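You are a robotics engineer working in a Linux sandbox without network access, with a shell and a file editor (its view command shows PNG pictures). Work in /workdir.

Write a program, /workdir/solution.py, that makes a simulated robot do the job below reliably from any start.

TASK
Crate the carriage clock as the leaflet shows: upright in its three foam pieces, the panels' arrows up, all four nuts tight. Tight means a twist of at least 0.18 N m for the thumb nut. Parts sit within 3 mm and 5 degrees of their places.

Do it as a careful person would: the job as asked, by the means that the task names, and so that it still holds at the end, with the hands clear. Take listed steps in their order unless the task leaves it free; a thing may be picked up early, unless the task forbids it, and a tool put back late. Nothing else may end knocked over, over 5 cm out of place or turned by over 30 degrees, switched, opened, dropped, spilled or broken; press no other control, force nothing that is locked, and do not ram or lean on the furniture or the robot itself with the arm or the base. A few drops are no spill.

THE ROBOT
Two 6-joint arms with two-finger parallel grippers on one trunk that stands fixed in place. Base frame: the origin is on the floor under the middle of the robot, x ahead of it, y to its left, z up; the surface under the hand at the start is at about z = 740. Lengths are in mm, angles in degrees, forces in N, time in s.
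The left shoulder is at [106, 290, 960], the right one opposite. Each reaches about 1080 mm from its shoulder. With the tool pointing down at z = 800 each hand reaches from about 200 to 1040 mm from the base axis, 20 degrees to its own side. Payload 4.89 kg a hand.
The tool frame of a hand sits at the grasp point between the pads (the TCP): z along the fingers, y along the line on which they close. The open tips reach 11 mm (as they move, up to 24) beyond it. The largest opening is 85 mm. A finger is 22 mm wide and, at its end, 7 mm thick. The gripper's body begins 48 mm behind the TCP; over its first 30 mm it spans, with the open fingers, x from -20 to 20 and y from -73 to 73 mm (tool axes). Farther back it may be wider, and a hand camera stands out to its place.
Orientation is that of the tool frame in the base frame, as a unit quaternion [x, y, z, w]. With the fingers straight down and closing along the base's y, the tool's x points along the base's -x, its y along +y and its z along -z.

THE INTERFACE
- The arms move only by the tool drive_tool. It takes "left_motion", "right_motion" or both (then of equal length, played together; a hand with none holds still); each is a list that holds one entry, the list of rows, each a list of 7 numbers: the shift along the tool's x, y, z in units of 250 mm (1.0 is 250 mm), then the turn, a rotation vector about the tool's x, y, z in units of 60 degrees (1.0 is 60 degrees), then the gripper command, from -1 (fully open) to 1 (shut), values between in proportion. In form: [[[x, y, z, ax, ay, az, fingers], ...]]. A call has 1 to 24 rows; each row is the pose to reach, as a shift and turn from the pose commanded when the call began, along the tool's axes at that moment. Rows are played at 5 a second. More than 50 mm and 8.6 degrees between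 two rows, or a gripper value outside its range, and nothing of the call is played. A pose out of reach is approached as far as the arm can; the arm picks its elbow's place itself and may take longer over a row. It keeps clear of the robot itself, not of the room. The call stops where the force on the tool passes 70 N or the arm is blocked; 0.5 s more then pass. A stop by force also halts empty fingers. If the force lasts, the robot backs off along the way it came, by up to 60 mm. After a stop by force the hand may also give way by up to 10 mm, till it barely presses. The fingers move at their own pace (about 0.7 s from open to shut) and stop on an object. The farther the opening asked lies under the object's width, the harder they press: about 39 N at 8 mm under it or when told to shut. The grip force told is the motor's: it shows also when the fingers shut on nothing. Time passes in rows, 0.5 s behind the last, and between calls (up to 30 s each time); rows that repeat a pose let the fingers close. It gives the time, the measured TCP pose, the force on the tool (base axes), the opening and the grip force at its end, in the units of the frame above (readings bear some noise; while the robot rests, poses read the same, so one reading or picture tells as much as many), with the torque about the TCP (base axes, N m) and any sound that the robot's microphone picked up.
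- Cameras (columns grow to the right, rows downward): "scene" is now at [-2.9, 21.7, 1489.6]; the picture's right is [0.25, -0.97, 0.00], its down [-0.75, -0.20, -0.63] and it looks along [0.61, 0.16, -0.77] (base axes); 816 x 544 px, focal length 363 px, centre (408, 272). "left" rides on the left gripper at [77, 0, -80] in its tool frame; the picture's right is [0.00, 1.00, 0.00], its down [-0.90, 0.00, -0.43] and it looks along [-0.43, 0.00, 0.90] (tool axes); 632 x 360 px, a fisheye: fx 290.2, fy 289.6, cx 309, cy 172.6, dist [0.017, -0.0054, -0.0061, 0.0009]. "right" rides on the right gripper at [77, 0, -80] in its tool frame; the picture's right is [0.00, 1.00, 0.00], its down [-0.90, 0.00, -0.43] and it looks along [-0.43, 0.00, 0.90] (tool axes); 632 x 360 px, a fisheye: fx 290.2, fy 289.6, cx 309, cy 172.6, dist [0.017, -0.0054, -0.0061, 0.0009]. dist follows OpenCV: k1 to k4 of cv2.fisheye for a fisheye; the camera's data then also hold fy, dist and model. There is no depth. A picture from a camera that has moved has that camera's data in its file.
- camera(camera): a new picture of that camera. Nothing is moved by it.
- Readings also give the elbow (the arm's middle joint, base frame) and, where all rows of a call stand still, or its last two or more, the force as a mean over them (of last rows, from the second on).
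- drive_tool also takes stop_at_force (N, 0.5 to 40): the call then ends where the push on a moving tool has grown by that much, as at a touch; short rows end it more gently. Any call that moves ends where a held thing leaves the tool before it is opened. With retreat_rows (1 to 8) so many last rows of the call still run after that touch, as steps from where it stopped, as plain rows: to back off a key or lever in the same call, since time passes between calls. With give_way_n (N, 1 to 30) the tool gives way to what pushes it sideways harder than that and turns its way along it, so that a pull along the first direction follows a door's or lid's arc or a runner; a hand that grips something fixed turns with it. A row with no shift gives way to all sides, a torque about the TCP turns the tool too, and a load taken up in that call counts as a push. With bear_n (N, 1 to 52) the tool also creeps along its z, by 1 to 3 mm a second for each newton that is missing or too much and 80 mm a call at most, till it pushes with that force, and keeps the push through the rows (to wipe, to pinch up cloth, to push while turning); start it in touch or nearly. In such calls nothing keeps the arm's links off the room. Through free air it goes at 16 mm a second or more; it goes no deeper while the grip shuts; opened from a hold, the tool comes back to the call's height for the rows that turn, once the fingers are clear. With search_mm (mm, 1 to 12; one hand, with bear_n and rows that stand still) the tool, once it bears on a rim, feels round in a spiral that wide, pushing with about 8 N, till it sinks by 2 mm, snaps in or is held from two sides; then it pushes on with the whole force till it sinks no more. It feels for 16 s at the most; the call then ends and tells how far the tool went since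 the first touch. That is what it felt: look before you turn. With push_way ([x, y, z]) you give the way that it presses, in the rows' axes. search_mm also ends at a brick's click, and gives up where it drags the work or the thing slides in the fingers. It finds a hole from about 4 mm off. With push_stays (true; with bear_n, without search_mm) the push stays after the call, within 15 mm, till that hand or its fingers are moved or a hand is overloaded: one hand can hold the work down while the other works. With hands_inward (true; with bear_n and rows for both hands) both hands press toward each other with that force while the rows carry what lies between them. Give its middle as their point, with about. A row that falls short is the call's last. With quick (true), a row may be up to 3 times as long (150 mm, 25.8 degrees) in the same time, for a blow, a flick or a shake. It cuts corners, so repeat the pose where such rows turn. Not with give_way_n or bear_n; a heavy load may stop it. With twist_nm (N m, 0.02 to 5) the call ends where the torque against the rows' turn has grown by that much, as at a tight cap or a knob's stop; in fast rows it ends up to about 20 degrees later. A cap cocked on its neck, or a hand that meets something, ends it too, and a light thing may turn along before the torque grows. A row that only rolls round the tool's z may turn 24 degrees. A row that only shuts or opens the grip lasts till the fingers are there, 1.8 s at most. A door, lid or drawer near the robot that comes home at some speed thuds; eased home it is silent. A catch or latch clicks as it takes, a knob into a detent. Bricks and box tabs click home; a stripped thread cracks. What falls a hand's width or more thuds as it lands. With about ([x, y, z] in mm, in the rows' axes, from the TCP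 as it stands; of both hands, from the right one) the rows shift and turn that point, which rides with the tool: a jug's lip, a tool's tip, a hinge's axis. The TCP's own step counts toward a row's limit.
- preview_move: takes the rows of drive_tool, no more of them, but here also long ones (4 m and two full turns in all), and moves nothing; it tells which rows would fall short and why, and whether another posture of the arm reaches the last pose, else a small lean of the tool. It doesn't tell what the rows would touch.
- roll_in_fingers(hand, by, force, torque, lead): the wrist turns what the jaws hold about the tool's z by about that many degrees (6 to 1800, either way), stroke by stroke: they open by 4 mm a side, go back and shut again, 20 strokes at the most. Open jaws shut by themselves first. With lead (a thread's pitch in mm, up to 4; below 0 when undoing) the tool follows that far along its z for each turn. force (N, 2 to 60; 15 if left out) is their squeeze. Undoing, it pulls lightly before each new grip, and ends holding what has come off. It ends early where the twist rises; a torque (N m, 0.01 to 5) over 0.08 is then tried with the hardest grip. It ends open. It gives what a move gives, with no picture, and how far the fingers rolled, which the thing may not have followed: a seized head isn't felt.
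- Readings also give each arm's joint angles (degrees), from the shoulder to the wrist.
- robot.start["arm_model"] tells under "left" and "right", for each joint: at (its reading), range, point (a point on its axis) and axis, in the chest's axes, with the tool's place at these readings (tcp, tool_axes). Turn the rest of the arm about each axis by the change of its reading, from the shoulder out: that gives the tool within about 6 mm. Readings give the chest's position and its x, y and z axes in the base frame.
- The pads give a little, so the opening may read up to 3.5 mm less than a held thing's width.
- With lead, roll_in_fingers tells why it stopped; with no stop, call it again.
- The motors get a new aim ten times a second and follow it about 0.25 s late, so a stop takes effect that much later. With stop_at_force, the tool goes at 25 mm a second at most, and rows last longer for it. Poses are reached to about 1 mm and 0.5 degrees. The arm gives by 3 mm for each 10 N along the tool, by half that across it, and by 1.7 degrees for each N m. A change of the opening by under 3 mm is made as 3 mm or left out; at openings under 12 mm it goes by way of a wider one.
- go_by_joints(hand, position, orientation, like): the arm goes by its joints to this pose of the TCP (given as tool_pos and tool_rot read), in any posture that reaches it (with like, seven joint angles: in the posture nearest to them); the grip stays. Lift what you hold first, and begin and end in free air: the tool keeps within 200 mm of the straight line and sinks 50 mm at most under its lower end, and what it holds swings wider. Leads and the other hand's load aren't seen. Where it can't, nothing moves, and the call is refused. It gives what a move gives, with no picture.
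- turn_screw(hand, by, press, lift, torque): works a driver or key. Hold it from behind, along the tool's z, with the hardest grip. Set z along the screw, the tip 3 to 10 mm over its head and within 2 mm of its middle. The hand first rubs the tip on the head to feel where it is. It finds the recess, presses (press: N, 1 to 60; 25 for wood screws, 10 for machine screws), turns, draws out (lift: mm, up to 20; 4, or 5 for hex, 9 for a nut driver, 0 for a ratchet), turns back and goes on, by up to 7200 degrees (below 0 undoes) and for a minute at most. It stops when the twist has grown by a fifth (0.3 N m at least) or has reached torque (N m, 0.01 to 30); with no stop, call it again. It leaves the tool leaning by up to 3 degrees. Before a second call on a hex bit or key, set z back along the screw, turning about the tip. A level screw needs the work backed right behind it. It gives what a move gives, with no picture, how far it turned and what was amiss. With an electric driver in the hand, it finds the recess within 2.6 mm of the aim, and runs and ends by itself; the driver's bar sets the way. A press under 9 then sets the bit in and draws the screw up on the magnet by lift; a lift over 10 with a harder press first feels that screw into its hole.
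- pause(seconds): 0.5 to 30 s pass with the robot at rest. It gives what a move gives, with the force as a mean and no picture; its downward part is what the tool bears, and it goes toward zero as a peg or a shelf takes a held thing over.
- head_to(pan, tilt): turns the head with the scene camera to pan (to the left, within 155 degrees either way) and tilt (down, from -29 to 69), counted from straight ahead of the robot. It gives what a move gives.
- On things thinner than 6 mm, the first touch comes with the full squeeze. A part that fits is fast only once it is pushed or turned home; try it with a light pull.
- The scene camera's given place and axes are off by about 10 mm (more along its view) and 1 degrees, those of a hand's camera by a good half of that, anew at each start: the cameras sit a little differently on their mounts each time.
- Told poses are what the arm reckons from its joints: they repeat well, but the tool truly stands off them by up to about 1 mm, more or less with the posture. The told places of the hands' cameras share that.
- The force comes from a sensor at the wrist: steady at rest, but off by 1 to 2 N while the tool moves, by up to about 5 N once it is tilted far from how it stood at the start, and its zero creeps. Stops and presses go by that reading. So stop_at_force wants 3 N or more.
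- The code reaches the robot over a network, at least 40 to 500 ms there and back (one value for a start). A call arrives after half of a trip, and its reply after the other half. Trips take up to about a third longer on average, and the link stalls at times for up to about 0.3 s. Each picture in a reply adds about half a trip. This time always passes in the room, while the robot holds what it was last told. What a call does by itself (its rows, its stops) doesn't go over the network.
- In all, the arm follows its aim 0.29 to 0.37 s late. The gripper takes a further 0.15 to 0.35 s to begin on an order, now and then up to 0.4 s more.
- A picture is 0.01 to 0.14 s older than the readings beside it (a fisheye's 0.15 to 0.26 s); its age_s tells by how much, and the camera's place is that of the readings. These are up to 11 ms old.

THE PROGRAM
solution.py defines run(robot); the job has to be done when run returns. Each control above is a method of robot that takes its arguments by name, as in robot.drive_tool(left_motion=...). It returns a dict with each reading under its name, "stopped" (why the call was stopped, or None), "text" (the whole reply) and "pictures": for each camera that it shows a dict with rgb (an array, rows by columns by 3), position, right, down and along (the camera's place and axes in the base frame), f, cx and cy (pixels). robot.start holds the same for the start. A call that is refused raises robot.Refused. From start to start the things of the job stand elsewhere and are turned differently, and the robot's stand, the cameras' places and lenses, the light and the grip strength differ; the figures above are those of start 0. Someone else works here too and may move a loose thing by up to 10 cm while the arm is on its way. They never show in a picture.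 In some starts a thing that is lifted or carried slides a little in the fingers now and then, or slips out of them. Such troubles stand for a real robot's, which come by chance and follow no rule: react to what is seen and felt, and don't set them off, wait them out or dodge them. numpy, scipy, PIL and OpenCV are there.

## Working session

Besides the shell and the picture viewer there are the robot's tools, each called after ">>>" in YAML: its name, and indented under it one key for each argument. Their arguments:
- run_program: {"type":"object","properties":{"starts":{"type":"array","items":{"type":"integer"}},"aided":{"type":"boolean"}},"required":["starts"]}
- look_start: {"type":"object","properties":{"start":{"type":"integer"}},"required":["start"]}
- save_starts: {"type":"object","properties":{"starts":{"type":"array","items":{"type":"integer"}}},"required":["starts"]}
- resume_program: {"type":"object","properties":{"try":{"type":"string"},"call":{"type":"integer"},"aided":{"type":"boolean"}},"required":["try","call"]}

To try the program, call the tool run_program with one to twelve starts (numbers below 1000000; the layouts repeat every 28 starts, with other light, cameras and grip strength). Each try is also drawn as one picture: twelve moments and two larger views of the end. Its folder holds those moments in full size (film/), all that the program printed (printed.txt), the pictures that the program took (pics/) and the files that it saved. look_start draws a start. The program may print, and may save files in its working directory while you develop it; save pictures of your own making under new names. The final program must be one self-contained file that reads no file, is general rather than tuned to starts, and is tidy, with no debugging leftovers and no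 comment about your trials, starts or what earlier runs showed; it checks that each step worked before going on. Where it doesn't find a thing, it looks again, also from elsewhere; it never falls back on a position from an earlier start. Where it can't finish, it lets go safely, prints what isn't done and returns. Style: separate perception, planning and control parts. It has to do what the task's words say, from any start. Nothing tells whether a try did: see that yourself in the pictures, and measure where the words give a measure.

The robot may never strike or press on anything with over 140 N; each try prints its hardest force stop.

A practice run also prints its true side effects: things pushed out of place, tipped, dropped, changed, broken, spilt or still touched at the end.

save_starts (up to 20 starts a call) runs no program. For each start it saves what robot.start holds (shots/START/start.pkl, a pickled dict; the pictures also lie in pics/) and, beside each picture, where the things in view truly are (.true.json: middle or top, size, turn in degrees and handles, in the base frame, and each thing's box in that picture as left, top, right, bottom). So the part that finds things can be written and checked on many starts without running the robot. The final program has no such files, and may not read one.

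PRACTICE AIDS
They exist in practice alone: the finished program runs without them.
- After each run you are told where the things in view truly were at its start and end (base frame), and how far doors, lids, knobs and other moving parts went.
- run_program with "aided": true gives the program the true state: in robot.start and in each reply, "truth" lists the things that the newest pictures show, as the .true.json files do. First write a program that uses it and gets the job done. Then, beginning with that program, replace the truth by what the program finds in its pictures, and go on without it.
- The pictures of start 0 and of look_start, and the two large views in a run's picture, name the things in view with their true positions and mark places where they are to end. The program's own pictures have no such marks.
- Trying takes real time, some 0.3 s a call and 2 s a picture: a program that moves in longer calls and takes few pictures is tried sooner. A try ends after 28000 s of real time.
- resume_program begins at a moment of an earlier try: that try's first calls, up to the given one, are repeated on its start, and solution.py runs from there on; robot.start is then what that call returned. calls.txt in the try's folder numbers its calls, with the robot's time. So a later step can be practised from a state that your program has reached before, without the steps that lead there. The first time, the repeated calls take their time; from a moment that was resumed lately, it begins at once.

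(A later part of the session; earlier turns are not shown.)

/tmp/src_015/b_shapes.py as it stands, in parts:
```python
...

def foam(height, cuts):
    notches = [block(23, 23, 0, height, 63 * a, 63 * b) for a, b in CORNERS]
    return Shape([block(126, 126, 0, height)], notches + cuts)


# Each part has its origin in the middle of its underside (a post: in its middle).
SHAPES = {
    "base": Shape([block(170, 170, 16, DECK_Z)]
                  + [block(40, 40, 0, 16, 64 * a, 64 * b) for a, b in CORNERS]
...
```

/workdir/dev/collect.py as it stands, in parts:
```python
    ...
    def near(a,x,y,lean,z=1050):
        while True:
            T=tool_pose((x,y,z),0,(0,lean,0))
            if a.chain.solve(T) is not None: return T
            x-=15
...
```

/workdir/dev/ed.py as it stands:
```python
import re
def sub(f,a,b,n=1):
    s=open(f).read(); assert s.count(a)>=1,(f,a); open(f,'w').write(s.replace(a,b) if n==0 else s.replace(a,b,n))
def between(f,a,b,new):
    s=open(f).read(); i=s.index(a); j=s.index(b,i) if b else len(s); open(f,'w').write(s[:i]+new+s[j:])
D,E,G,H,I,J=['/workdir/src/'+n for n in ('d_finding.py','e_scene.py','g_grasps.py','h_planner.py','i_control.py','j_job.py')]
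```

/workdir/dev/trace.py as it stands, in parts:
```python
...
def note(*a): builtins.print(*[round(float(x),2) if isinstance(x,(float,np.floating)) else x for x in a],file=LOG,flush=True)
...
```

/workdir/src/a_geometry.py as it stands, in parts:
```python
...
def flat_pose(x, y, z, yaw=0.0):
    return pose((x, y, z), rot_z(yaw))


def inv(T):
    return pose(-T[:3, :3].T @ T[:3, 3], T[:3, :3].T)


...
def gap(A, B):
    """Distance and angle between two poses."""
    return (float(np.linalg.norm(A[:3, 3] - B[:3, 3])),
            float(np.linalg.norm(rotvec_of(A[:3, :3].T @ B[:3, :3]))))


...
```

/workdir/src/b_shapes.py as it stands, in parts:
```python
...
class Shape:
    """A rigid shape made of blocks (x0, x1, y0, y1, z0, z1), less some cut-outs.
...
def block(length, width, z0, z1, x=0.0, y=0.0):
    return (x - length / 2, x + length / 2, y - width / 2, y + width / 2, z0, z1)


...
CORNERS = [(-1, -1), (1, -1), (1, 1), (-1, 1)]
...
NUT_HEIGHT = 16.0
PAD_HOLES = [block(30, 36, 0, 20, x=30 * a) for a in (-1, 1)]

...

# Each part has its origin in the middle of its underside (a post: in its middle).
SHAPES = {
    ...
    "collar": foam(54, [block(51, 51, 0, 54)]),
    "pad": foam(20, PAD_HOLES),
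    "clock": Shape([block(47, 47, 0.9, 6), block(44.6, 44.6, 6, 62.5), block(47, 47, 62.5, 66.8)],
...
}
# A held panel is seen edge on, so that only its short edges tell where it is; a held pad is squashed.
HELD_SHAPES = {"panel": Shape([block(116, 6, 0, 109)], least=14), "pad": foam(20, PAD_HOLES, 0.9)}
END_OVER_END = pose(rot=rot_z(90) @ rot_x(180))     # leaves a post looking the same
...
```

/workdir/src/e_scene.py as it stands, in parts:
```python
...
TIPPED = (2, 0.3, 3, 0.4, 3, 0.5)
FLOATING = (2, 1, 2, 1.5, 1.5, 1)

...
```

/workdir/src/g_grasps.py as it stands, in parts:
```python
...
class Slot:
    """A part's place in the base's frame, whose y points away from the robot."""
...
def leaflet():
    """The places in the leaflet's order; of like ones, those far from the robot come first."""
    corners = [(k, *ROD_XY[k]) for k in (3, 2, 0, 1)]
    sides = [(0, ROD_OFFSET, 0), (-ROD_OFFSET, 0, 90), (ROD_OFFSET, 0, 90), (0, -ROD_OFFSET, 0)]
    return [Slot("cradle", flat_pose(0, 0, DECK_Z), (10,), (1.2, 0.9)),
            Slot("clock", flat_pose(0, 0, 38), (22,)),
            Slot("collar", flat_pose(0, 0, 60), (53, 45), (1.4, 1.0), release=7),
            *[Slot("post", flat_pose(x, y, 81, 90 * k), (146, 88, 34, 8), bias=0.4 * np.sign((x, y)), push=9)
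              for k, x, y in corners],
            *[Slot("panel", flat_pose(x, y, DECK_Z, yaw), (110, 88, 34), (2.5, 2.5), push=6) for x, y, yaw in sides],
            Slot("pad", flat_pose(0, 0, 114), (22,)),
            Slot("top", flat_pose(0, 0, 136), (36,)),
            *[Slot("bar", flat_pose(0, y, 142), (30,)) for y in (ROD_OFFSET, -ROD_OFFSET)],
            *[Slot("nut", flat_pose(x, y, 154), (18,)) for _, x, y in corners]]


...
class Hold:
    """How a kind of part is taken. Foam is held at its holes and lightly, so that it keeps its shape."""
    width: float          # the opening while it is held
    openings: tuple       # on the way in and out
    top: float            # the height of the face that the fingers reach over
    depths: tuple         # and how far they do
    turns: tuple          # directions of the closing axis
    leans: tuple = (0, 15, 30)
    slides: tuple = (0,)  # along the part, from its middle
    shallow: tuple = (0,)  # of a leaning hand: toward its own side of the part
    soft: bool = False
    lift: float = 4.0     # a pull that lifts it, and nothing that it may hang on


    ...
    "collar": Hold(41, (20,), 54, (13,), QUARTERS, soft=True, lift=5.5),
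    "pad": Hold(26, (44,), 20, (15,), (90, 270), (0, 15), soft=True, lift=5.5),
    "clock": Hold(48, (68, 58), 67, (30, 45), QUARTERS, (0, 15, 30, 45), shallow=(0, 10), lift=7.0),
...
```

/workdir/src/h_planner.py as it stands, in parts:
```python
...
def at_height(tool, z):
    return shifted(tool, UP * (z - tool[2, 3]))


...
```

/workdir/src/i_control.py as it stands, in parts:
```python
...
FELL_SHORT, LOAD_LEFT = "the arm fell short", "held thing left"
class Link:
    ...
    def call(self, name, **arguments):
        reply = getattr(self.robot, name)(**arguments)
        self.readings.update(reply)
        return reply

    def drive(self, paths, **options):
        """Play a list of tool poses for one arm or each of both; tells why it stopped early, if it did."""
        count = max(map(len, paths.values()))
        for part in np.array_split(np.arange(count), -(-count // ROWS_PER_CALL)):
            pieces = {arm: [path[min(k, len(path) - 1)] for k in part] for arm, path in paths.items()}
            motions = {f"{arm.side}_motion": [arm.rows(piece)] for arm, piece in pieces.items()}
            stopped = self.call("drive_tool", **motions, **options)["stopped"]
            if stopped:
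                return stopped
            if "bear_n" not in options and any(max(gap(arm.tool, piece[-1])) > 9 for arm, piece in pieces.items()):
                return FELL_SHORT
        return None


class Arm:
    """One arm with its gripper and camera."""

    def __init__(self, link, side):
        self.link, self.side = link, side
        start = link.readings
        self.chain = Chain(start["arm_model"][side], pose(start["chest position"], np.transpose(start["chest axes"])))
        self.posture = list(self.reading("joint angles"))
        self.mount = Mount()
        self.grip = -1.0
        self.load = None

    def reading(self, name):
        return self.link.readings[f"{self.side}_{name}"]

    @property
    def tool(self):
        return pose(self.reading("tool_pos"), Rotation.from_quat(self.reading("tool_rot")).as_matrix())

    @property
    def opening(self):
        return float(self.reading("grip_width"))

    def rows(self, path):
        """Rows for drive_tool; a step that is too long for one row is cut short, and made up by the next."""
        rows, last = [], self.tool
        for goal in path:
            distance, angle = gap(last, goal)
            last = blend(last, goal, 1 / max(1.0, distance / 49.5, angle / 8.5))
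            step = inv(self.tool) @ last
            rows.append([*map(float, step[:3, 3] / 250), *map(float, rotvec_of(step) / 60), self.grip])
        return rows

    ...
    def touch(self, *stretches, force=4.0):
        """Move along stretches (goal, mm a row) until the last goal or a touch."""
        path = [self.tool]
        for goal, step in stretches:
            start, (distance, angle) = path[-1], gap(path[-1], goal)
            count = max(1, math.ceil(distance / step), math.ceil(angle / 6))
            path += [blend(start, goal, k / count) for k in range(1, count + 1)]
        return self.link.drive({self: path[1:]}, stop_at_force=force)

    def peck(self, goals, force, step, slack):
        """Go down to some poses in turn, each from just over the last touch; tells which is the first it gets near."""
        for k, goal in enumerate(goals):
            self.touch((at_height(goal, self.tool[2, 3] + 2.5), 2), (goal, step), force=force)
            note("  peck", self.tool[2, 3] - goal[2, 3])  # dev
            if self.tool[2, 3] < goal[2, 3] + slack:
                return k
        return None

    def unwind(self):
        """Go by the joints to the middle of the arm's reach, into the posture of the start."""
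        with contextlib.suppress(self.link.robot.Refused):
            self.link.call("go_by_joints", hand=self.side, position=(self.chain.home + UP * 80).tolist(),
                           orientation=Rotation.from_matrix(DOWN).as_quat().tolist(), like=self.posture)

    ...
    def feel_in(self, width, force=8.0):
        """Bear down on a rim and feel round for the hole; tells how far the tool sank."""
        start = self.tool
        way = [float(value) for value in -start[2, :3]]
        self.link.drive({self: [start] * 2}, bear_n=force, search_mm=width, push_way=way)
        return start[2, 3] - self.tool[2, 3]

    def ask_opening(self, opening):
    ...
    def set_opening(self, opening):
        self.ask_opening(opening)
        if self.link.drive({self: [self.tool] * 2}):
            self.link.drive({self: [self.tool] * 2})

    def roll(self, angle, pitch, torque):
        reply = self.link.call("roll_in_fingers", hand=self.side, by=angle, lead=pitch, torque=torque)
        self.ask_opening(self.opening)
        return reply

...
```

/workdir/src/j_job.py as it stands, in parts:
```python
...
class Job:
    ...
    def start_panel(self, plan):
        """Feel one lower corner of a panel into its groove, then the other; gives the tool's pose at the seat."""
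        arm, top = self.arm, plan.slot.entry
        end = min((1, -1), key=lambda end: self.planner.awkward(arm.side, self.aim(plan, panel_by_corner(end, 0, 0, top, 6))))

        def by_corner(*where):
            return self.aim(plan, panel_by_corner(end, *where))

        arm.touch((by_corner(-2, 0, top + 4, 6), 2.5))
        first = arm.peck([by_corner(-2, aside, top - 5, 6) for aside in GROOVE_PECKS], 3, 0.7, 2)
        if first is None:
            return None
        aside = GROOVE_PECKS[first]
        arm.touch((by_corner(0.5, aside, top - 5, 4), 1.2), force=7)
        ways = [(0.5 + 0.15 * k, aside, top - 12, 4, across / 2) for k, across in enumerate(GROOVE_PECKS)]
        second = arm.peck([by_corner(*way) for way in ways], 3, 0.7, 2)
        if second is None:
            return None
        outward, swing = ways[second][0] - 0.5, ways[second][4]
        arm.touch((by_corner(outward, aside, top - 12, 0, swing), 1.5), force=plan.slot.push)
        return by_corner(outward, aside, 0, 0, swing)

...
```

```bash
cd /workdir && cat > /tmp/e3.py <<'E'
from ed import *
B='/workdir/src/b_shapes.py'
between(B,'PAD_HOLES =','# Each part has its origin','''

def foam(height, cuts):
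    notches = [block(23, 23, 0, height, 63 * a, 63 * b) for a, b in CORNERS]
    return Shape([block(126, 126, 0, height)], notches + cuts)


''')
sub(B,'foam(20, PAD_HOLES),','foam(20, [block(30, 36, 0, 20, x=30 * a) for a in (-1, 1)]),')
sub(B,'; a held pad is squashed.','.')
sub(B,', "pad": foam(20, PAD_HOLES, 0.9)}','}')
sub(G,'Hold(26, (44,), 20, (15,),','Hold(77, (58,), 20, (10,),')
sub(G,'Foam is held at its holes and lightly, so','Foam is held from inside its holes, so')
sub(G,'Slot("pad", flat_pose(0, 0, 114), (22,)),','Slot("pad", flat_pose(0, 0, 114), (22,), release=2),')
sub(E,'FLOATING = (2, 1, 2, 1.5, 1.5, 1)','FLOATING = (1.5, 0.4, 4, 0.4, 1.5, 0.6)')
between(I,'            stopped = self.call("drive_tool"','        return None\n\n\nclass Arm','''            stopped = self.call("drive_tool", **motions, **options)["stopped"]
            if "bear_n" in options:
                return stopped
            for arm, piece in pieces.items():
                short = gap(arm.tool, piece[-1])
                arm.aim = piece[-1] if not stopped and max(short) < 3.5 and gap(piece[0], piece[-1])[0] < 20 else None
                stopped = stopped or (FELL_SHORT if max(short) > 9 else None)
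            if stopped:
                return stopped
''')
sub(I,'''        self.load = None

''','''        self.load = None
        self.aim = None

''')
sub(I,'''    @property
    def opening(self):''','''    @property
    def commanded(self):
        """The pose from which rows count: after a short move its aim, which the tool follows only roughly."""
        return self.tool if self.aim is None else self.aim

    @property
    def opening(self):''')
sub(I,'rows, last = [], self.tool','rows, last = [], self.commanded')
sub(I,'step = inv(self.tool) @ last','step = inv(self.commanded) @ last')
sub(I,'        path = [self.tool]\n','        path = [self.commanded]\n')
between(I,'    def peck(','    def unwind(','''    def peck(self, goals, force, step, slack):
        """Go down to some poses in turn, each from just over the last touch; tells which is the first it gets near."""
        level = self.tool[2, 3]
        for k, goal in enumerate(goals):
            self.touch((at_height(goal, level + 2.5), 2), (goal, step), force=force)
            if self.tool[2, 3] > goal[2, 3] + slack and (not k or self.tool[2, 3] > level + 1):
                self.touch((goal, step), force=force)      # a rub can pass for a touch where the way turns
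            level = min(level, self.tool[2, 3])
            note("  peck", self.tool[2, 3] - goal[2, 3])  # dev
            if level < goal[2, 3] + slack:
                return k
        return None

''')
sub(I,'''        with contextlib.suppress(self.link.robot.Refused):''','''        self.aim = None
        with contextlib.suppress(self.link.robot.Refused):''')
sub(I,'''        start = self.tool
        way = [float(value) for value in -start[2, :3]]
        self.link.drive({self: [start] * 2}, bear_n=force, search_mm=width, push_way=way)
        return start[2, 3] - self.tool[2, 3]
''','''        self.aim = None
        self.link.drive({self: [self.tool] * 2}, bear_n=force, search_mm=width, push_way=(-self.tool[2, :3]).tolist())
''')
sub(I,'"""Bear down on a rim and feel round for the hole; tells how far the tool sank."""','"""Bear down on a rim and feel round for the hole."""')
sub(I,'''        if self.link.drive({self: [self.tool] * 2}):
            self.link.drive({self: [self.tool] * 2})''','''        if self.link.drive({self: [self.commanded] * 2}):
            self.link.drive({self: [self.commanded] * 2})''')
sub(I,'''        reply = self.link.call("roll_in''','''        self.aim = None
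        reply = self.link.call("roll_in''')
sub(J,'GROOVE_PECKS], 3, 0.7, 2)','GROOVE_PECKS], 3.5, 0.7, 2)')
sub(J,'for way in ways], 3, 0.7, 2)','for way in ways], 3.5, 0.7, 2)')
sub(J,'by_corner(0.5, aside, top - 5, 4)','by_corner(0.1, aside, top - 5, 4)')
sub(J,'[(0.5 + 0.15 * k,','[(0.1 + 0.15 * k,')
sub(J,'ways[second][0] - 0.5,','ways[second][0] / 2,')
E
dev/py /tmp/e3.py && sed -n 1,75p src/i_control.py
```

```text
from h_planner import *


# ======================================================================
# Control: the arms
# ======================================================================

ROWS_PER_CALL = 20
FELL_SHORT, LOAD_LEFT = "the arm fell short", "held thing left"


class Link:
    """The robot's calls, and its newest readings."""

    def __init__(self, robot):
        self.robot = robot
        self.readings = dict(robot.start)

    def call(self, name, **arguments):
        reply = getattr(self.robot, name)(**arguments)
        self.readings.update(reply)
        return reply

    def drive(self, paths, **options):
        """Play a list of tool poses for one arm or each of both; tells why it stopped early, if it did."""
        count = max(map(len, paths.values()))
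        for part in np.array_split(np.arange(count), -(-count // ROWS_PER_CALL)):
            pieces = {arm: [path[min(k, len(path) - 1)] for k in part] for arm, path in paths.items()}
            motions = {f"{arm.side}_motion": [arm.rows(piece)] for arm, piece in pieces.items()}
            stopped = self.call("drive_tool", **motions, **options)["stopped"]
            if "bear_n" in options:
                return stopped
            for arm, piece in pieces.items():
                short = gap(arm.tool, piece[-1])
                arm.aim = piece[-1] if not stopped and max(short) < 3.5 and gap(piece[0], piece[-1])[0] < 20 else None
                stopped = stopped or (FELL_SHORT if max(short) > 9 else None)
            if stopped:
                return stopped
        return None


class Arm:
    """One arm with its gripper and camera."""

    def __init__(self, link, side):
        self.link, self.side = link, side
        start = link.readings
        self.chain = Chain(start["arm_model"][side], pose(start["chest position"], np.transpose(start["chest axes"])))
        self.posture = list(self.reading("joint angles"))
        self.mount = Mount()
        self.grip = -1.0
        self.load = None
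        self.aim = None

    def reading(self, name):
        return self.link.readings[f"{self.side}_{name}"]

    @property
    def tool(self):
        return pose(self.reading("tool_pos"), Rotation.from_quat(self.reading("tool_rot")).as_matrix())

    @property
    def commanded(self):
        """The pose from which rows count: after a short move its aim, which the tool follows only roughly."""
        return self.tool if self.aim is None else self.aim

    @property
    def opening(self):
        return float(self.reading("grip_width"))

    def rows(self, path):
        """Rows for drive_tool; a step that is too long for one row is cut short, and made up by the next."""
        rows, last = [], self.commanded
        for goal in path:
            distance, angle = gap(last, goal)
```

```bash
cd /workdir; ls; wc -l src/*.py; cat src/i_control.py
```

```text
dev
pics
runs
shots
solution.py
src
start0
   157 src/a_geometry.py
   235 src/b_shapes.py
   382 src/c_camera.py
   333 src/d_finding.py
   210 src/e_scene.py
    92 src/f_reach.py
   132 src/g_grasps.py
   306 src/h_planner.py
   151 src/i_control.py
   410 src/j_job.py
  2408 total
from h_planner import *


# ======================================================================
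# Control: the arms
# ======================================================================

ROWS_PER_CALL = 20
FELL_SHORT, LOAD_LEFT = "the arm fell short", "held thing left"


class Link:
    """The robot's calls, and its newest readings."""

    def __init__(self, robot):
        self.robot = robot
        self.readings = dict(robot.start)

    def call(self, name, **arguments):
        reply = getattr(self.robot, name)(**arguments)
        self.readings.update(reply)
        return reply

    def drive(self, paths, **options):
        """Play a list of tool poses for one arm or each of both; tells why it stopped early, if it did."""
        count = max(map(len, paths.values()))
        for part in np.array_split(np.arange(count), -(-count // ROWS_PER_CALL)):
            pieces = {arm: [path[min(k, len(path) - 1)] for k in part] for arm, path in paths.items()}
            motions = {f"{arm.side}_motion": [arm.rows(piece)] for arm, piece in pieces.items()}
            stopped = self.call("drive_tool", **motions, **options)["stopped"]
            if "bear_n" in options:
                return stopped
            for arm, piece in pieces.items():
                short = gap(arm.tool, piece[-1])
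                arm.aim = piece[-1] if not stopped and max(short) < 3.5 and gap(piece[0], piece[-1])[0] < 20 else None
                stopped = stopped or (FELL_SHORT if max(short) > 9 else None)
            if stopped:
                return stopped
        return None


class Arm:
    """One arm with its gripper and camera."""

    def __init__(self, link, side):
        self.link, self.side = link, side
        start = link.readings
        self.chain = Chain(start["arm_model"][side], pose(start["chest position"], np.transpose(start["chest axes"])))
        self.posture = list(self.reading("joint angles"))
        self.mount = Mount()
        self.grip = -1.0
        self.load = None
        self.aim = None

    def reading(self, name):
        return self.link.readings[f"{self.side}_{name}"]

    @property
    def tool(self):
        return pose(self.reading("tool_pos"), Rotation.from_quat(self.reading("tool_rot")).as_matrix())

    @property
    def commanded(self):
        """The pose from which rows count: after a short move its aim, which the tool follows only roughly."""
        return self.tool if self.aim is None else self.aim

    @property
    def opening(self):
        return float(self.reading("grip_width"))

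    def rows(self, path):
        """Rows for drive_tool; a step that is too long for one row is cut short, and made up by the next."""
        rows, last = [], self.commanded
        for goal in path:
            distance, angle = gap(last, goal)
            last = blend(last, goal, 1 / max(1.0, distance / 49.5, angle / 8.5))
            step = inv(self.commanded) @ last
            rows.append([*map(float, step[:3, 3] / 250), *map(float, rotvec_of(step) / 60), self.grip])
        return rows

    def legs(self, waypoints, step=44.0):
        return [leg(start, goal, self.chain.turn_between(start, goal), step)
                for start, goal in zip([self.tool, *waypoints], waypoints)]

    def move(self, *waypoints, step=44.0, **options):
        """Move along straight legs, as many of them in a call as fit."""
        legs = self.legs(waypoints, step)
        while legs:
            path = legs.pop(0)
            while legs and len(path) + len(legs[0]) <= ROWS_PER_CALL:
                path += legs.pop(0)
            stopped = self.link.drive({self: path}, **options)
            if stopped:
                return stopped
        return None

    def touch(self, *stretches, force=4.0):
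        """Move along stretches (goal, mm a row) until the last goal or a touch."""
        path = [self.commanded]
        for goal, step in stretches:
            start, (distance, angle) = path[-1], gap(path[-1], goal)
            count = max(1, math.ceil(distance / step), math.ceil(angle / 6))
            path += [blend(start, goal, k / count) for k in range(1, count + 1)]
        return self.link.drive({self: path[1:]}, stop_at_force=force)

    def peck(self, goals, force, step, slack):
        """Go down to some poses in turn, each from just over the last touch; tells which is the first it gets near."""
        level = self.tool[2, 3]
        for k, goal in enumerate(goals):
            self.touch((at_height(goal, level + 2.5), 2), (goal, step), force=force)
            if self.tool[2, 3] > goal[2, 3] + slack and (not k or self.tool[2, 3] > level + 1):
                self.touch((goal, step), force=force)      # a rub can pass for a touch where the way turns
            level = min(level, self.tool[2, 3])
            note("  peck", self.tool[2, 3] - goal[2, 3])  # dev
            if level < goal[2, 3] + slack:
                return k
        return None

    def unwind(self):
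        """Go by the joints to the middle of the arm's reach, into the posture of the start."""
        self.aim = None
        with contextlib.suppress(self.link.robot.Refused):
            self.link.call("go_by_joints", hand=self.side, position=(self.chain.home + UP * 80).tolist(),
                           orientation=Rotation.from_matrix(DOWN).as_quat().tolist(), like=self.posture)

    def rise(self, height, step=20.0):
        return self.move(shifted(self.tool, UP * height), step=step)

    def feel_in(self, width, force=8.0):
        """Bear down on a rim and feel round for the hole."""
        self.aim = None
        self.link.drive({self: [self.tool] * 2}, bear_n=force, search_mm=width, push_way=(-self.tool[2, :3]).tolist())

    def ask_opening(self, opening):
        """Set the opening that the fingers take with the next move."""
        self.grip = float(np.clip(1 - 2 * opening / 85.0, -1, 1))

    def set_opening(self, opening):
        self.ask_opening(opening)
        if self.link.drive({self: [self.commanded] * 2}):
            self.link.drive({self: [self.commanded] * 2})

    def roll(self, angle, pitch, torque):
        self.aim = None
        reply = self.link.call("roll_in_fingers", hand=self.side, by=angle, lead=pitch, torque=torque)
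        self.ask_opening(self.opening)
        return reply

    def look(self):
        picture = self.link.call("camera", camera=self.side)["pictures"][self.side]
        return View(picture, self.mount, self.tool, self.opening)
```

```bash
cd /workdir; cat src/j_job.py
```

```text
from i_control import *


# ======================================================================
# Control: the job
# ======================================================================

PARKED = {"left": tool_pose((400, 700, 1080)), "right": tool_pose((400, -700, 1080))}
SURVEY_ROWS = ((400, 5), (510, 20), (640, 15), (780, 0))     # x and lean of the tool
SURVEY_Z, SURVEY_APART = 1060.0, 560.0
THREAD_PITCH, NUT_TORQUE = 1.0, 0.3
GROOVE_PECKS = (0, 1.1, -1.1, 0, 2.2, -2.2, 3.3, -3.3)       # across a groove, which has 1 mm to spare each way


class Setback(Exception):
    """A step that did not work; with a place, things there have to be looked for anew."""

    def __init__(self, reason, place=None):
        super().__init__(reason)
        self.place = place


class Unfinished(Exception):
    """A step that did not work in several attempts."""


class Job:
    """Packs the crate, one hand at a time."""

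    def __init__(self, robot):
        self.link = Link(robot)
        self.arms = {side: Arm(self.link, side) for side in PARKED}
        self.scene = Scene()
        self.planner = Planner(self.scene, {side: arm.chain for side, arm in self.arms.items()})
        self.to_do = leaflet()
        self.arm = None         # the one at work
        self.surveys = 0

    def run(self):
        self.scene.begin(self.survey())
        self.search_bench("base")
        self.search_bench("post", rounds=1)
        while self.to_do:
            self.pack(self.to_do[0])
            self.to_do.pop(0)

    def finish(self):
        """Let go of what is held, and take the hands clear."""
        if self.arm and self.arm.load:
            self.put_back()
        with contextlib.suppress(Setback):
            self.park()

    # ---------------------------------------------------------------- moving about

    def park(self):
        if self.arm:
            self.travel(PARKED[self.arm.side])
            self.arm = None

    def work_with(self, side):
        """Bring one arm to work with the other out of its way, and let it see for itself where the crate is."""
        if self.arm is not self.arms[side]:
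            self.park()
            self.arm = self.arms[side]
            self.travel(self.planner.within_reach(side, tool_pose(self.scene.base.T[:3, 3] + (-40, 0, 230))))
            self.see_crate()

    def travel(self, goal):
        """Go over everything to a tool pose; the way down to it stops at a touch."""
        arm = self.arm
        for _ in range(3):
            points = [arm.tool] + self.planner.route(arm.side, arm.tool, goal, arm.load)
            down = points[-2][2, 3] > goal[2, 3] + 1 and np.linalg.norm((goal - points[-2])[:2, 3]) < 3
            stopped = arm.move(*points[1:len(points) - down]) or down and arm.touch((goal, 40), force=5)
            if not stopped:
                return
            if stopped == FELL_SHORT:
                arm.rise(70)
                arm.unwind()
            elif LOAD_LEFT not in stopped:
                arm.rise(30)
                break
            if arm.load:
                self.see_load()
        raise Setback("the way was blocked", arm.tool[:3, 3])

    # ---------------------------------------------------------------- looking

    def survey(self):
        """Both hands take pictures all over the bench, each time from other places."""
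        self.park()
        shift, heading = ((0, 0), (-100, 50), (50, -50))[self.surveys % 3]
        self.surveys += 1
        views = {arm: [] for arm in self.arms.values()}
        for column, y in enumerate((600, 390, 180)):
            for x, lean in SURVEY_ROWS[::-1 if column % 2 else 1]:
                paths = {}
                for arm, offset, sign in zip(views, (0, -SURVEY_APART), (1, -1)):
                    tool = tool_pose((x, y + offset + shift, SURVEY_Z), sign * heading, (0, lean, 0))
                    paths[arm] = arm.legs([self.planner.within_reach(arm.side, tool)])[0]
                self.link.drive(paths)
                for arm in views:
                    views[arm].append(arm.look())
        self.link.drive({arm: arm.legs([PARKED[arm.side]])[0] for arm in views})
        return list(views.values())

    def search_bench(self, kind, rounds=3):
        """Survey the bench anew while things of a kind are missing."""
        for _ in range(rounds):
            if self.scene.lacking(kind):
                self.scene.search(sum(self.survey(), []), kind if kind != "base" else None)
        if not self.scene.base:
            raise Unfinished("the crate's base was not found")

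    def look_around(self, place):
        """Pictures of a place from several sides."""
        views = []
        for heading, back, z in ((0, -50, 1010), (-80, 50, 1000), (-40, 90, 1020), (0, 40, 970), (40, 90, 1020), (80, 50, 1000)):
            tool = at_height(tool_pose(place, heading) @ pose((back, 0, 0)), z + 70 * bool(self.arm.load))
            self.travel(self.planner.within_reach(self.arm.side, at_most(tool, self.planner.front)))
            views.append(self.arm.look())
        return views

    def see_crate(self, view=None):
        """Find out where the crate stands; tells whether one view was enough."""
        if self.scene.track_crate([view or self.arm.look()], self.arm.load):
            return True
        views = self.look_around(self.scene.base.T[:3, 3])
        if not self.scene.track_crate(views, self.arm.load) and not self.scene.find_crate(views):
            raise Setback("the crate is not where it was")
        return False

    def see_load(self):
        """Find out how the held part lies in the fingers."""
        arm, hold = self.arm, HOLDS[self.arm.load.kind]
        view = arm.look()
        worth = self.scene.track_load(arm.load, view, hold.soft)
        if not (worth > GONE if hold.soft else abs(arm.opening - hold.width) < 4):
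            kind, arm.load = arm.load.kind, None
            arm.set_opening(hold.openings[0])
            raise Setback(f"the {kind} left the fingers", arm.tool[:3, 3])
        return view

    # ---------------------------------------------------------------- handling

    def fetch(self, plan):
        """Go to a part, look at it closely, take it and lift it."""
        self.work_with(plan.side)
        self.approach(plan)
        self.take(plan)
        self.lift(plan)

    def approach(self, plan):
        arm, part, views = self.arm, plan.part, []
        arm.ask_opening(plan.opening_in)
        self.travel(backed(plan.pick, HOVERS[0]))
        for hover in HOVERS:
            planned = plan.pick
            if views and arm.touch((backed(planned, hover), 40)):
                self.draw_back(plan, f"something lies over the {part.kind}")
            views.append(arm.look())
            if self.scene.track(part, views) < SEEN:
                self.draw_back(plan, f"the {part.kind} is not where it was")
            if max(gap(planned, plan.pick)) > 6:
                arm.move(backed(arm.tool, HOVERS[0] + 5 - hover), step=15)
                raise Setback(f"the {part.kind} lies otherwise than planned")

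    def take(self, plan):
        arm, part, hold = self.arm, plan.part, HOLDS[plan.part.kind]
        arm.touch((backed(plan.pick, 30), 6), (backed(plan.pick, 12), 20), (plan.pick, 3))
        short = twist_between(plan.pick, arm.tool)
        note("  short", short)  # dev
        if np.linalg.norm(short[:3]) > 4:
            self.draw_back(plan, f"the fingers did not get to the {part.kind}")
        arm.set_opening(hold.width if hold.soft else 0)
        if abs(arm.opening - hold.width) > 4:
            arm.set_opening(plan.opening_in)
            self.draw_back(plan, f"the fingers did not close on the {part.kind}")
        in_hand = inv(plan.grasp.T @ twist_pose(short * (1, 0, 1, 0, 1, 0)))
        arm.load = Body(part.kind, in_hand, True, HELD_SHAPES.get(part.kind))
        self.taken_from = arm.tool @ in_hand

    def lift(self, plan):
        """Lift what was taken over everything, unless something else hangs on it."""
        arm, part, start = self.arm, plan.part, self.arm.tool
        over = self.planner.lifted(arm.side, start, arm.load, Skyline(self.scene.without(part)))
        stopped = arm.touch((shifted(start, UP * 40) if over is None else over, 30), force=HOLDS[part.kind].lift)
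        if stopped and stopped != FELL_SHORT and LOAD_LEFT not in stopped:
            arm.touch((start, 4), force=8)
            arm.set_opening(plan.opening_in)
            arm.load = None
            self.draw_back(plan, f"the {part.kind} is caught")
        self.scene.bodies.remove(part)
        self.see_load()

    def draw_back(self, plan, reason):
        """Take the open hand away from a part, which is then looked for anew and taken otherwise."""
        self.planner.failed_picks.append(plan.pick)
        behind = -(inv(plan.pick) @ self.arm.tool)[2, 3]
        self.arm.move(backed(self.arm.tool, np.clip(HOVERS[0] - behind, 5, 70)), step=15)
        raise Setback(reason, plan.part.centre)

    def let_go(self, opening):
        """Open the hand and lift it off; gives the part as a body of the scene."""
        arm = self.arm
        part = Body(arm.load.kind, arm.tool @ arm.load.T)
        arm.set_opening(opening)
        arm.load = None
        self.scene.bodies.append(part)
        arm.move(shifted(arm.tool, UP * 25), shifted(arm.tool, UP * 60), step=15)
        return part

    def stand_on_bench(self, plan):
        arm = self.arm
        self.travel(shifted(plan.goal @ inv(arm.load.T), UP * 25))
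        self.see_load()
        goal = plan.goal @ inv(arm.load.T)
        arm.touch((shifted(goal, UP * 10), 5), (shifted(goal, -UP * 6), 1.5), force=3)
        note("  stands", (arm.tool - goal)[:3, 3])  # dev
        part = self.let_go(plan.opening_out)
        part.T = set_down(part.kind, plan.goal[None])[0][0]

    def put_back(self):
        """Return the held part to where it was taken."""
        arm = self.arm
        goal = self.taken_from @ inv(arm.load.T)
        arm.move(*self.planner.route(arm.side, arm.tool, shifted(goal, UP * 60), arm.load))
        arm.touch((shifted(goal, UP * 12), 20), (shifted(goal, -UP * 3), 1.5))
        self.let_go(HOLDS[arm.load.kind].openings[-1])

    # ---------------------------------------------------------------- putting in

    def aim(self, plan, in_slot=pose()):
        """The tool's pose when the held part is in its slot, or at a pose in the slot's frame."""
        slot = plan.slot
        return self.scene.base.T @ shifted(slot.T, (*slot.bias, 0)) @ in_slot @ plan.goal @ inv(self.arm.load.T)

    def line_up(self, plan):
        """Bring the held part from over the rods to just over its slot, by pictures that show both."""
        arm, slot = self.arm, plan.slot
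        self.travel(shifted(self.aim(plan), UP * (slot.over_rods + 22)))
        for look in range(4):
            view = self.see_load()
            if slot.kind != "top" and not self.see_crate(view):
                self.travel(shifted(self.aim(plan), UP * (slot.over_rods + 22)))
                continue
            goal = shifted(self.aim(plan), UP * (slot.entry + 11))
            off = np.linalg.norm((goal - arm.tool)[:2, 3]) + gap(goal, arm.tool)[1]
            note("  off", off, (goal - arm.tool)[:3, 3])  # dev
            if abs(arm.tool[2, 3] - goal[2, 3]) < 5 and (off < 2.5 or look >= 2):
                return
            if arm.touch((at_height(goal, max(arm.tool[2, 3] - 3, goal[2, 3] + 6)), 4), (goal, 40), force=5):
                arm.rise(20)
                break
        self.see_load()
        raise Setback(f"something is in the {slot.kind}'s way", self.scene.base.T[:3, 3])

    def lower(self, slot, goal):
        """Lower the held part, slowly past each ledge; tells how far over the goal it stopped."""
        arm, end = self.arm, slot.release or -2.5
        levels = [level for ledge in slot.ledges for level in ((ledge + 4, 40), (ledge - 3, 1.5))] + [(6, 40)]
        height = arm.tool[2, 3] - goal[2, 3]
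        stretches = [(z, step) for z, step in levels if end < z < height] + [(end, 40 if slot.release else 1.5)]
        arm.touch(*[(shifted(goal, UP * z), step) for z, step in stretches], force=slot.push)
        note("  height", arm.tool[2, 3] - goal[2, 3])  # dev
        return arm.tool[2, 3] - goal[2, 3]

    def slide_in(self, plan, goal):
        """Lower the held part to its seat, pecking round for the way where it sticks; tells whether it got there."""
        arm, slot, stuck_at = self.arm, plan.slot, math.inf
        for _ in range(10):
            height = self.lower(slot, goal)
            if height < slot.release + 3:
                return True
            if height > stuck_at - 1.5:
                self.see_load()
                goal = at_height(goal, self.aim(plan)[2, 3])
                height, depth = arm.tool[2, 3] - goal[2, 3], 3 + slot.push / 2
                if height < slot.release + 3:
                    return True
                bottom = max(height - depth, -2.5)
                ways = [shifted(goal, self.scene.base.T[:3, :3] @ aside + UP * bottom) for aside in slot.asides]
                found = arm.peck(ways, slot.push, 1.5, height - bottom - 2.5)
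                if found is None:
                    return height < slot.release + 7
                goal, height = at_height(ways[found], goal[2, 3]), math.inf
            stuck_at = height
        return False

    def start_panel(self, plan):
        """Feel one lower corner of a panel into its groove, then the other; gives the tool's pose at the seat."""
        arm, top = self.arm, plan.slot.entry
        end = min((1, -1), key=lambda end: self.planner.awkward(arm.side, self.aim(plan, panel_by_corner(end, 0, 0, top, 6))))

        def by_corner(*where):
            return self.aim(plan, panel_by_corner(end, *where))

        arm.touch((by_corner(-2, 0, top + 4, 6), 2.5))
        first = arm.peck([by_corner(-2, aside, top - 5, 6) for aside in GROOVE_PECKS], 3.5, 0.7, 2)
        if first is None:
            return None
        aside = GROOVE_PECKS[first]
        arm.touch((by_corner(0.1, aside, top - 5, 4), 1.2), force=7)
        ways = [(0.1 + 0.15 * k, aside, top - 12, 4, across / 2) for k, across in enumerate(GROOVE_PECKS)]
        second = arm.peck([by_corner(*way) for way in ways], 3.5, 0.7, 2)
        if second is None:
            return None
        outward, swing = ways[second][0] / 2, ways[second][4]
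        arm.touch((by_corner(outward, aside, top - 12, 0, swing), 1.5), force=plan.slot.push)
        return by_corner(outward, aside, 0, 0, swing)

    def start_nut(self, slot, goal):
        """Set a nut on its rod, feeling round for it where it bears; tells whether it got on."""
        arm = self.arm
        self.lower(slot, goal)
        for width in (2, 3, 4):
            if arm.tool[2, 3] - goal[2, 3] > 10:
                arm.feel_in(width)
        return arm.tool[2, 3] - goal[2, 3] <= 10

    def insert(self, plan):
        """Bring the held part to its seat, or as near to it as it goes if it can't be drawn out again."""
        arm, slot = self.arm, plan.slot
        for _ in range(2):
            self.line_up(plan)
            goal = self.start_panel(plan) if slot.kind == "panel" else self.aim(plan)
            if goal is not None and (self.start_nut(slot, goal) if slot.kind == "nut" else self.slide_in(plan, goal)):
                return
            over = at_height(arm.tool, self.aim(plan)[2, 3] + slot.over_rods + 22)
            if all(arm.touch((over, 20), force=slot.push + 3) for _ in range(4)):
                return
        raise Setback(f"the {slot.kind} did not go in", self.scene.base.T[:3, 3])

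    def run_down(self):
        """Turn a nut that sits on its rod until it is tight; tells whether it got so."""
        arm = self.arm
        for call in range(5):
            reply = arm.roll(1080, THREAD_PITCH, NUT_TORQUE)
            note("  rolled", reply["text"][:400].replace("\n", " "))  # dev
            if reply["stopped"]:
                return True
            if not call:
                arm.rise(2.5)
        return False

    def check(self, part, slot):
        """Look whether a part that was let go sits in its slot; in doubt, from several sides."""
        if self.scene.seat(part, slot, [self.arm.look()]):
            return
        views = self.look_around(self.scene.base.T[:3, 3])
        if not self.scene.seat(part, slot, views):
            self.scene.search(views, slot.kind)
            raise Setback(f"the {slot.kind} does not sit right")

    # ---------------------------------------------------------------- the steps

    def choose(self, slot):
        """The next move toward filling a slot; what lies in the crate is taken out first."""
        if not self.scene.loose(slot.kind):
            self.search_bench(slot.kind, rounds=1)
        parts, side = self.scene.loose(slot.kind), self.arm and self.arm.side
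        inside = self.planner.in_the_way()
        others, own = [part for part in inside if part not in parts], [part for part in inside if part in parts]
        plan = (others and self.planner.by_way_of_bench(others, side)[1]
                or own and self.planner.next_move(own, slot, side) or self.planner.next_move(parts, slot, side))
        if not plan:
            raise Setback(f"no way was found to take the {slot.kind}", parts[0].centre if parts else None)
        return plan

    def pack(self, slot):
        """Fill one slot, with as many attempts as are sensible."""
        for _ in range(10):
            try:
                plan = self.choose(slot)
                self.fetch(plan)
                if not plan.slot:
                    self.stand_on_bench(plan)
                    continue
                self.insert(plan)
                fast = slot.kind != "nut" or self.run_down()
                self.check(self.let_go(plan.opening_out), slot)
                if not fast:
                    raise Unfinished("a nut does not get tight")
                return
            except Setback as setback:
                print(f"{slot.kind}: {setback}")
                self.recover(setback, slot.kind)
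        raise Unfinished(f"the {slot.kind} could not be put in")

    def recover(self, setback, kind):
        """Free the hand, and look anew at the place where a step failed."""
        if self.arm and self.arm.load:
            self.put_back()
        if self.arm and setback.place is not None:
            with contextlib.suppress(Setback):
                views = self.look_around(setback.place)
                if np.linalg.norm((setback.place - self.scene.base.centre)[:2]) < 120:
                    self.scene.track_crate(views)
                self.scene.search(views, kind)


def run(robot):
    job = Job(robot)
    try:
        job.run()
    except (Unfinished, robot.Refused) as trouble:
        print(f"Stopped: {trouble}.")
    job.finish()
    print("Not done: " + ", ".join(slot.kind for slot in job.to_do) if job.to_do else "The clock is crated.")
```

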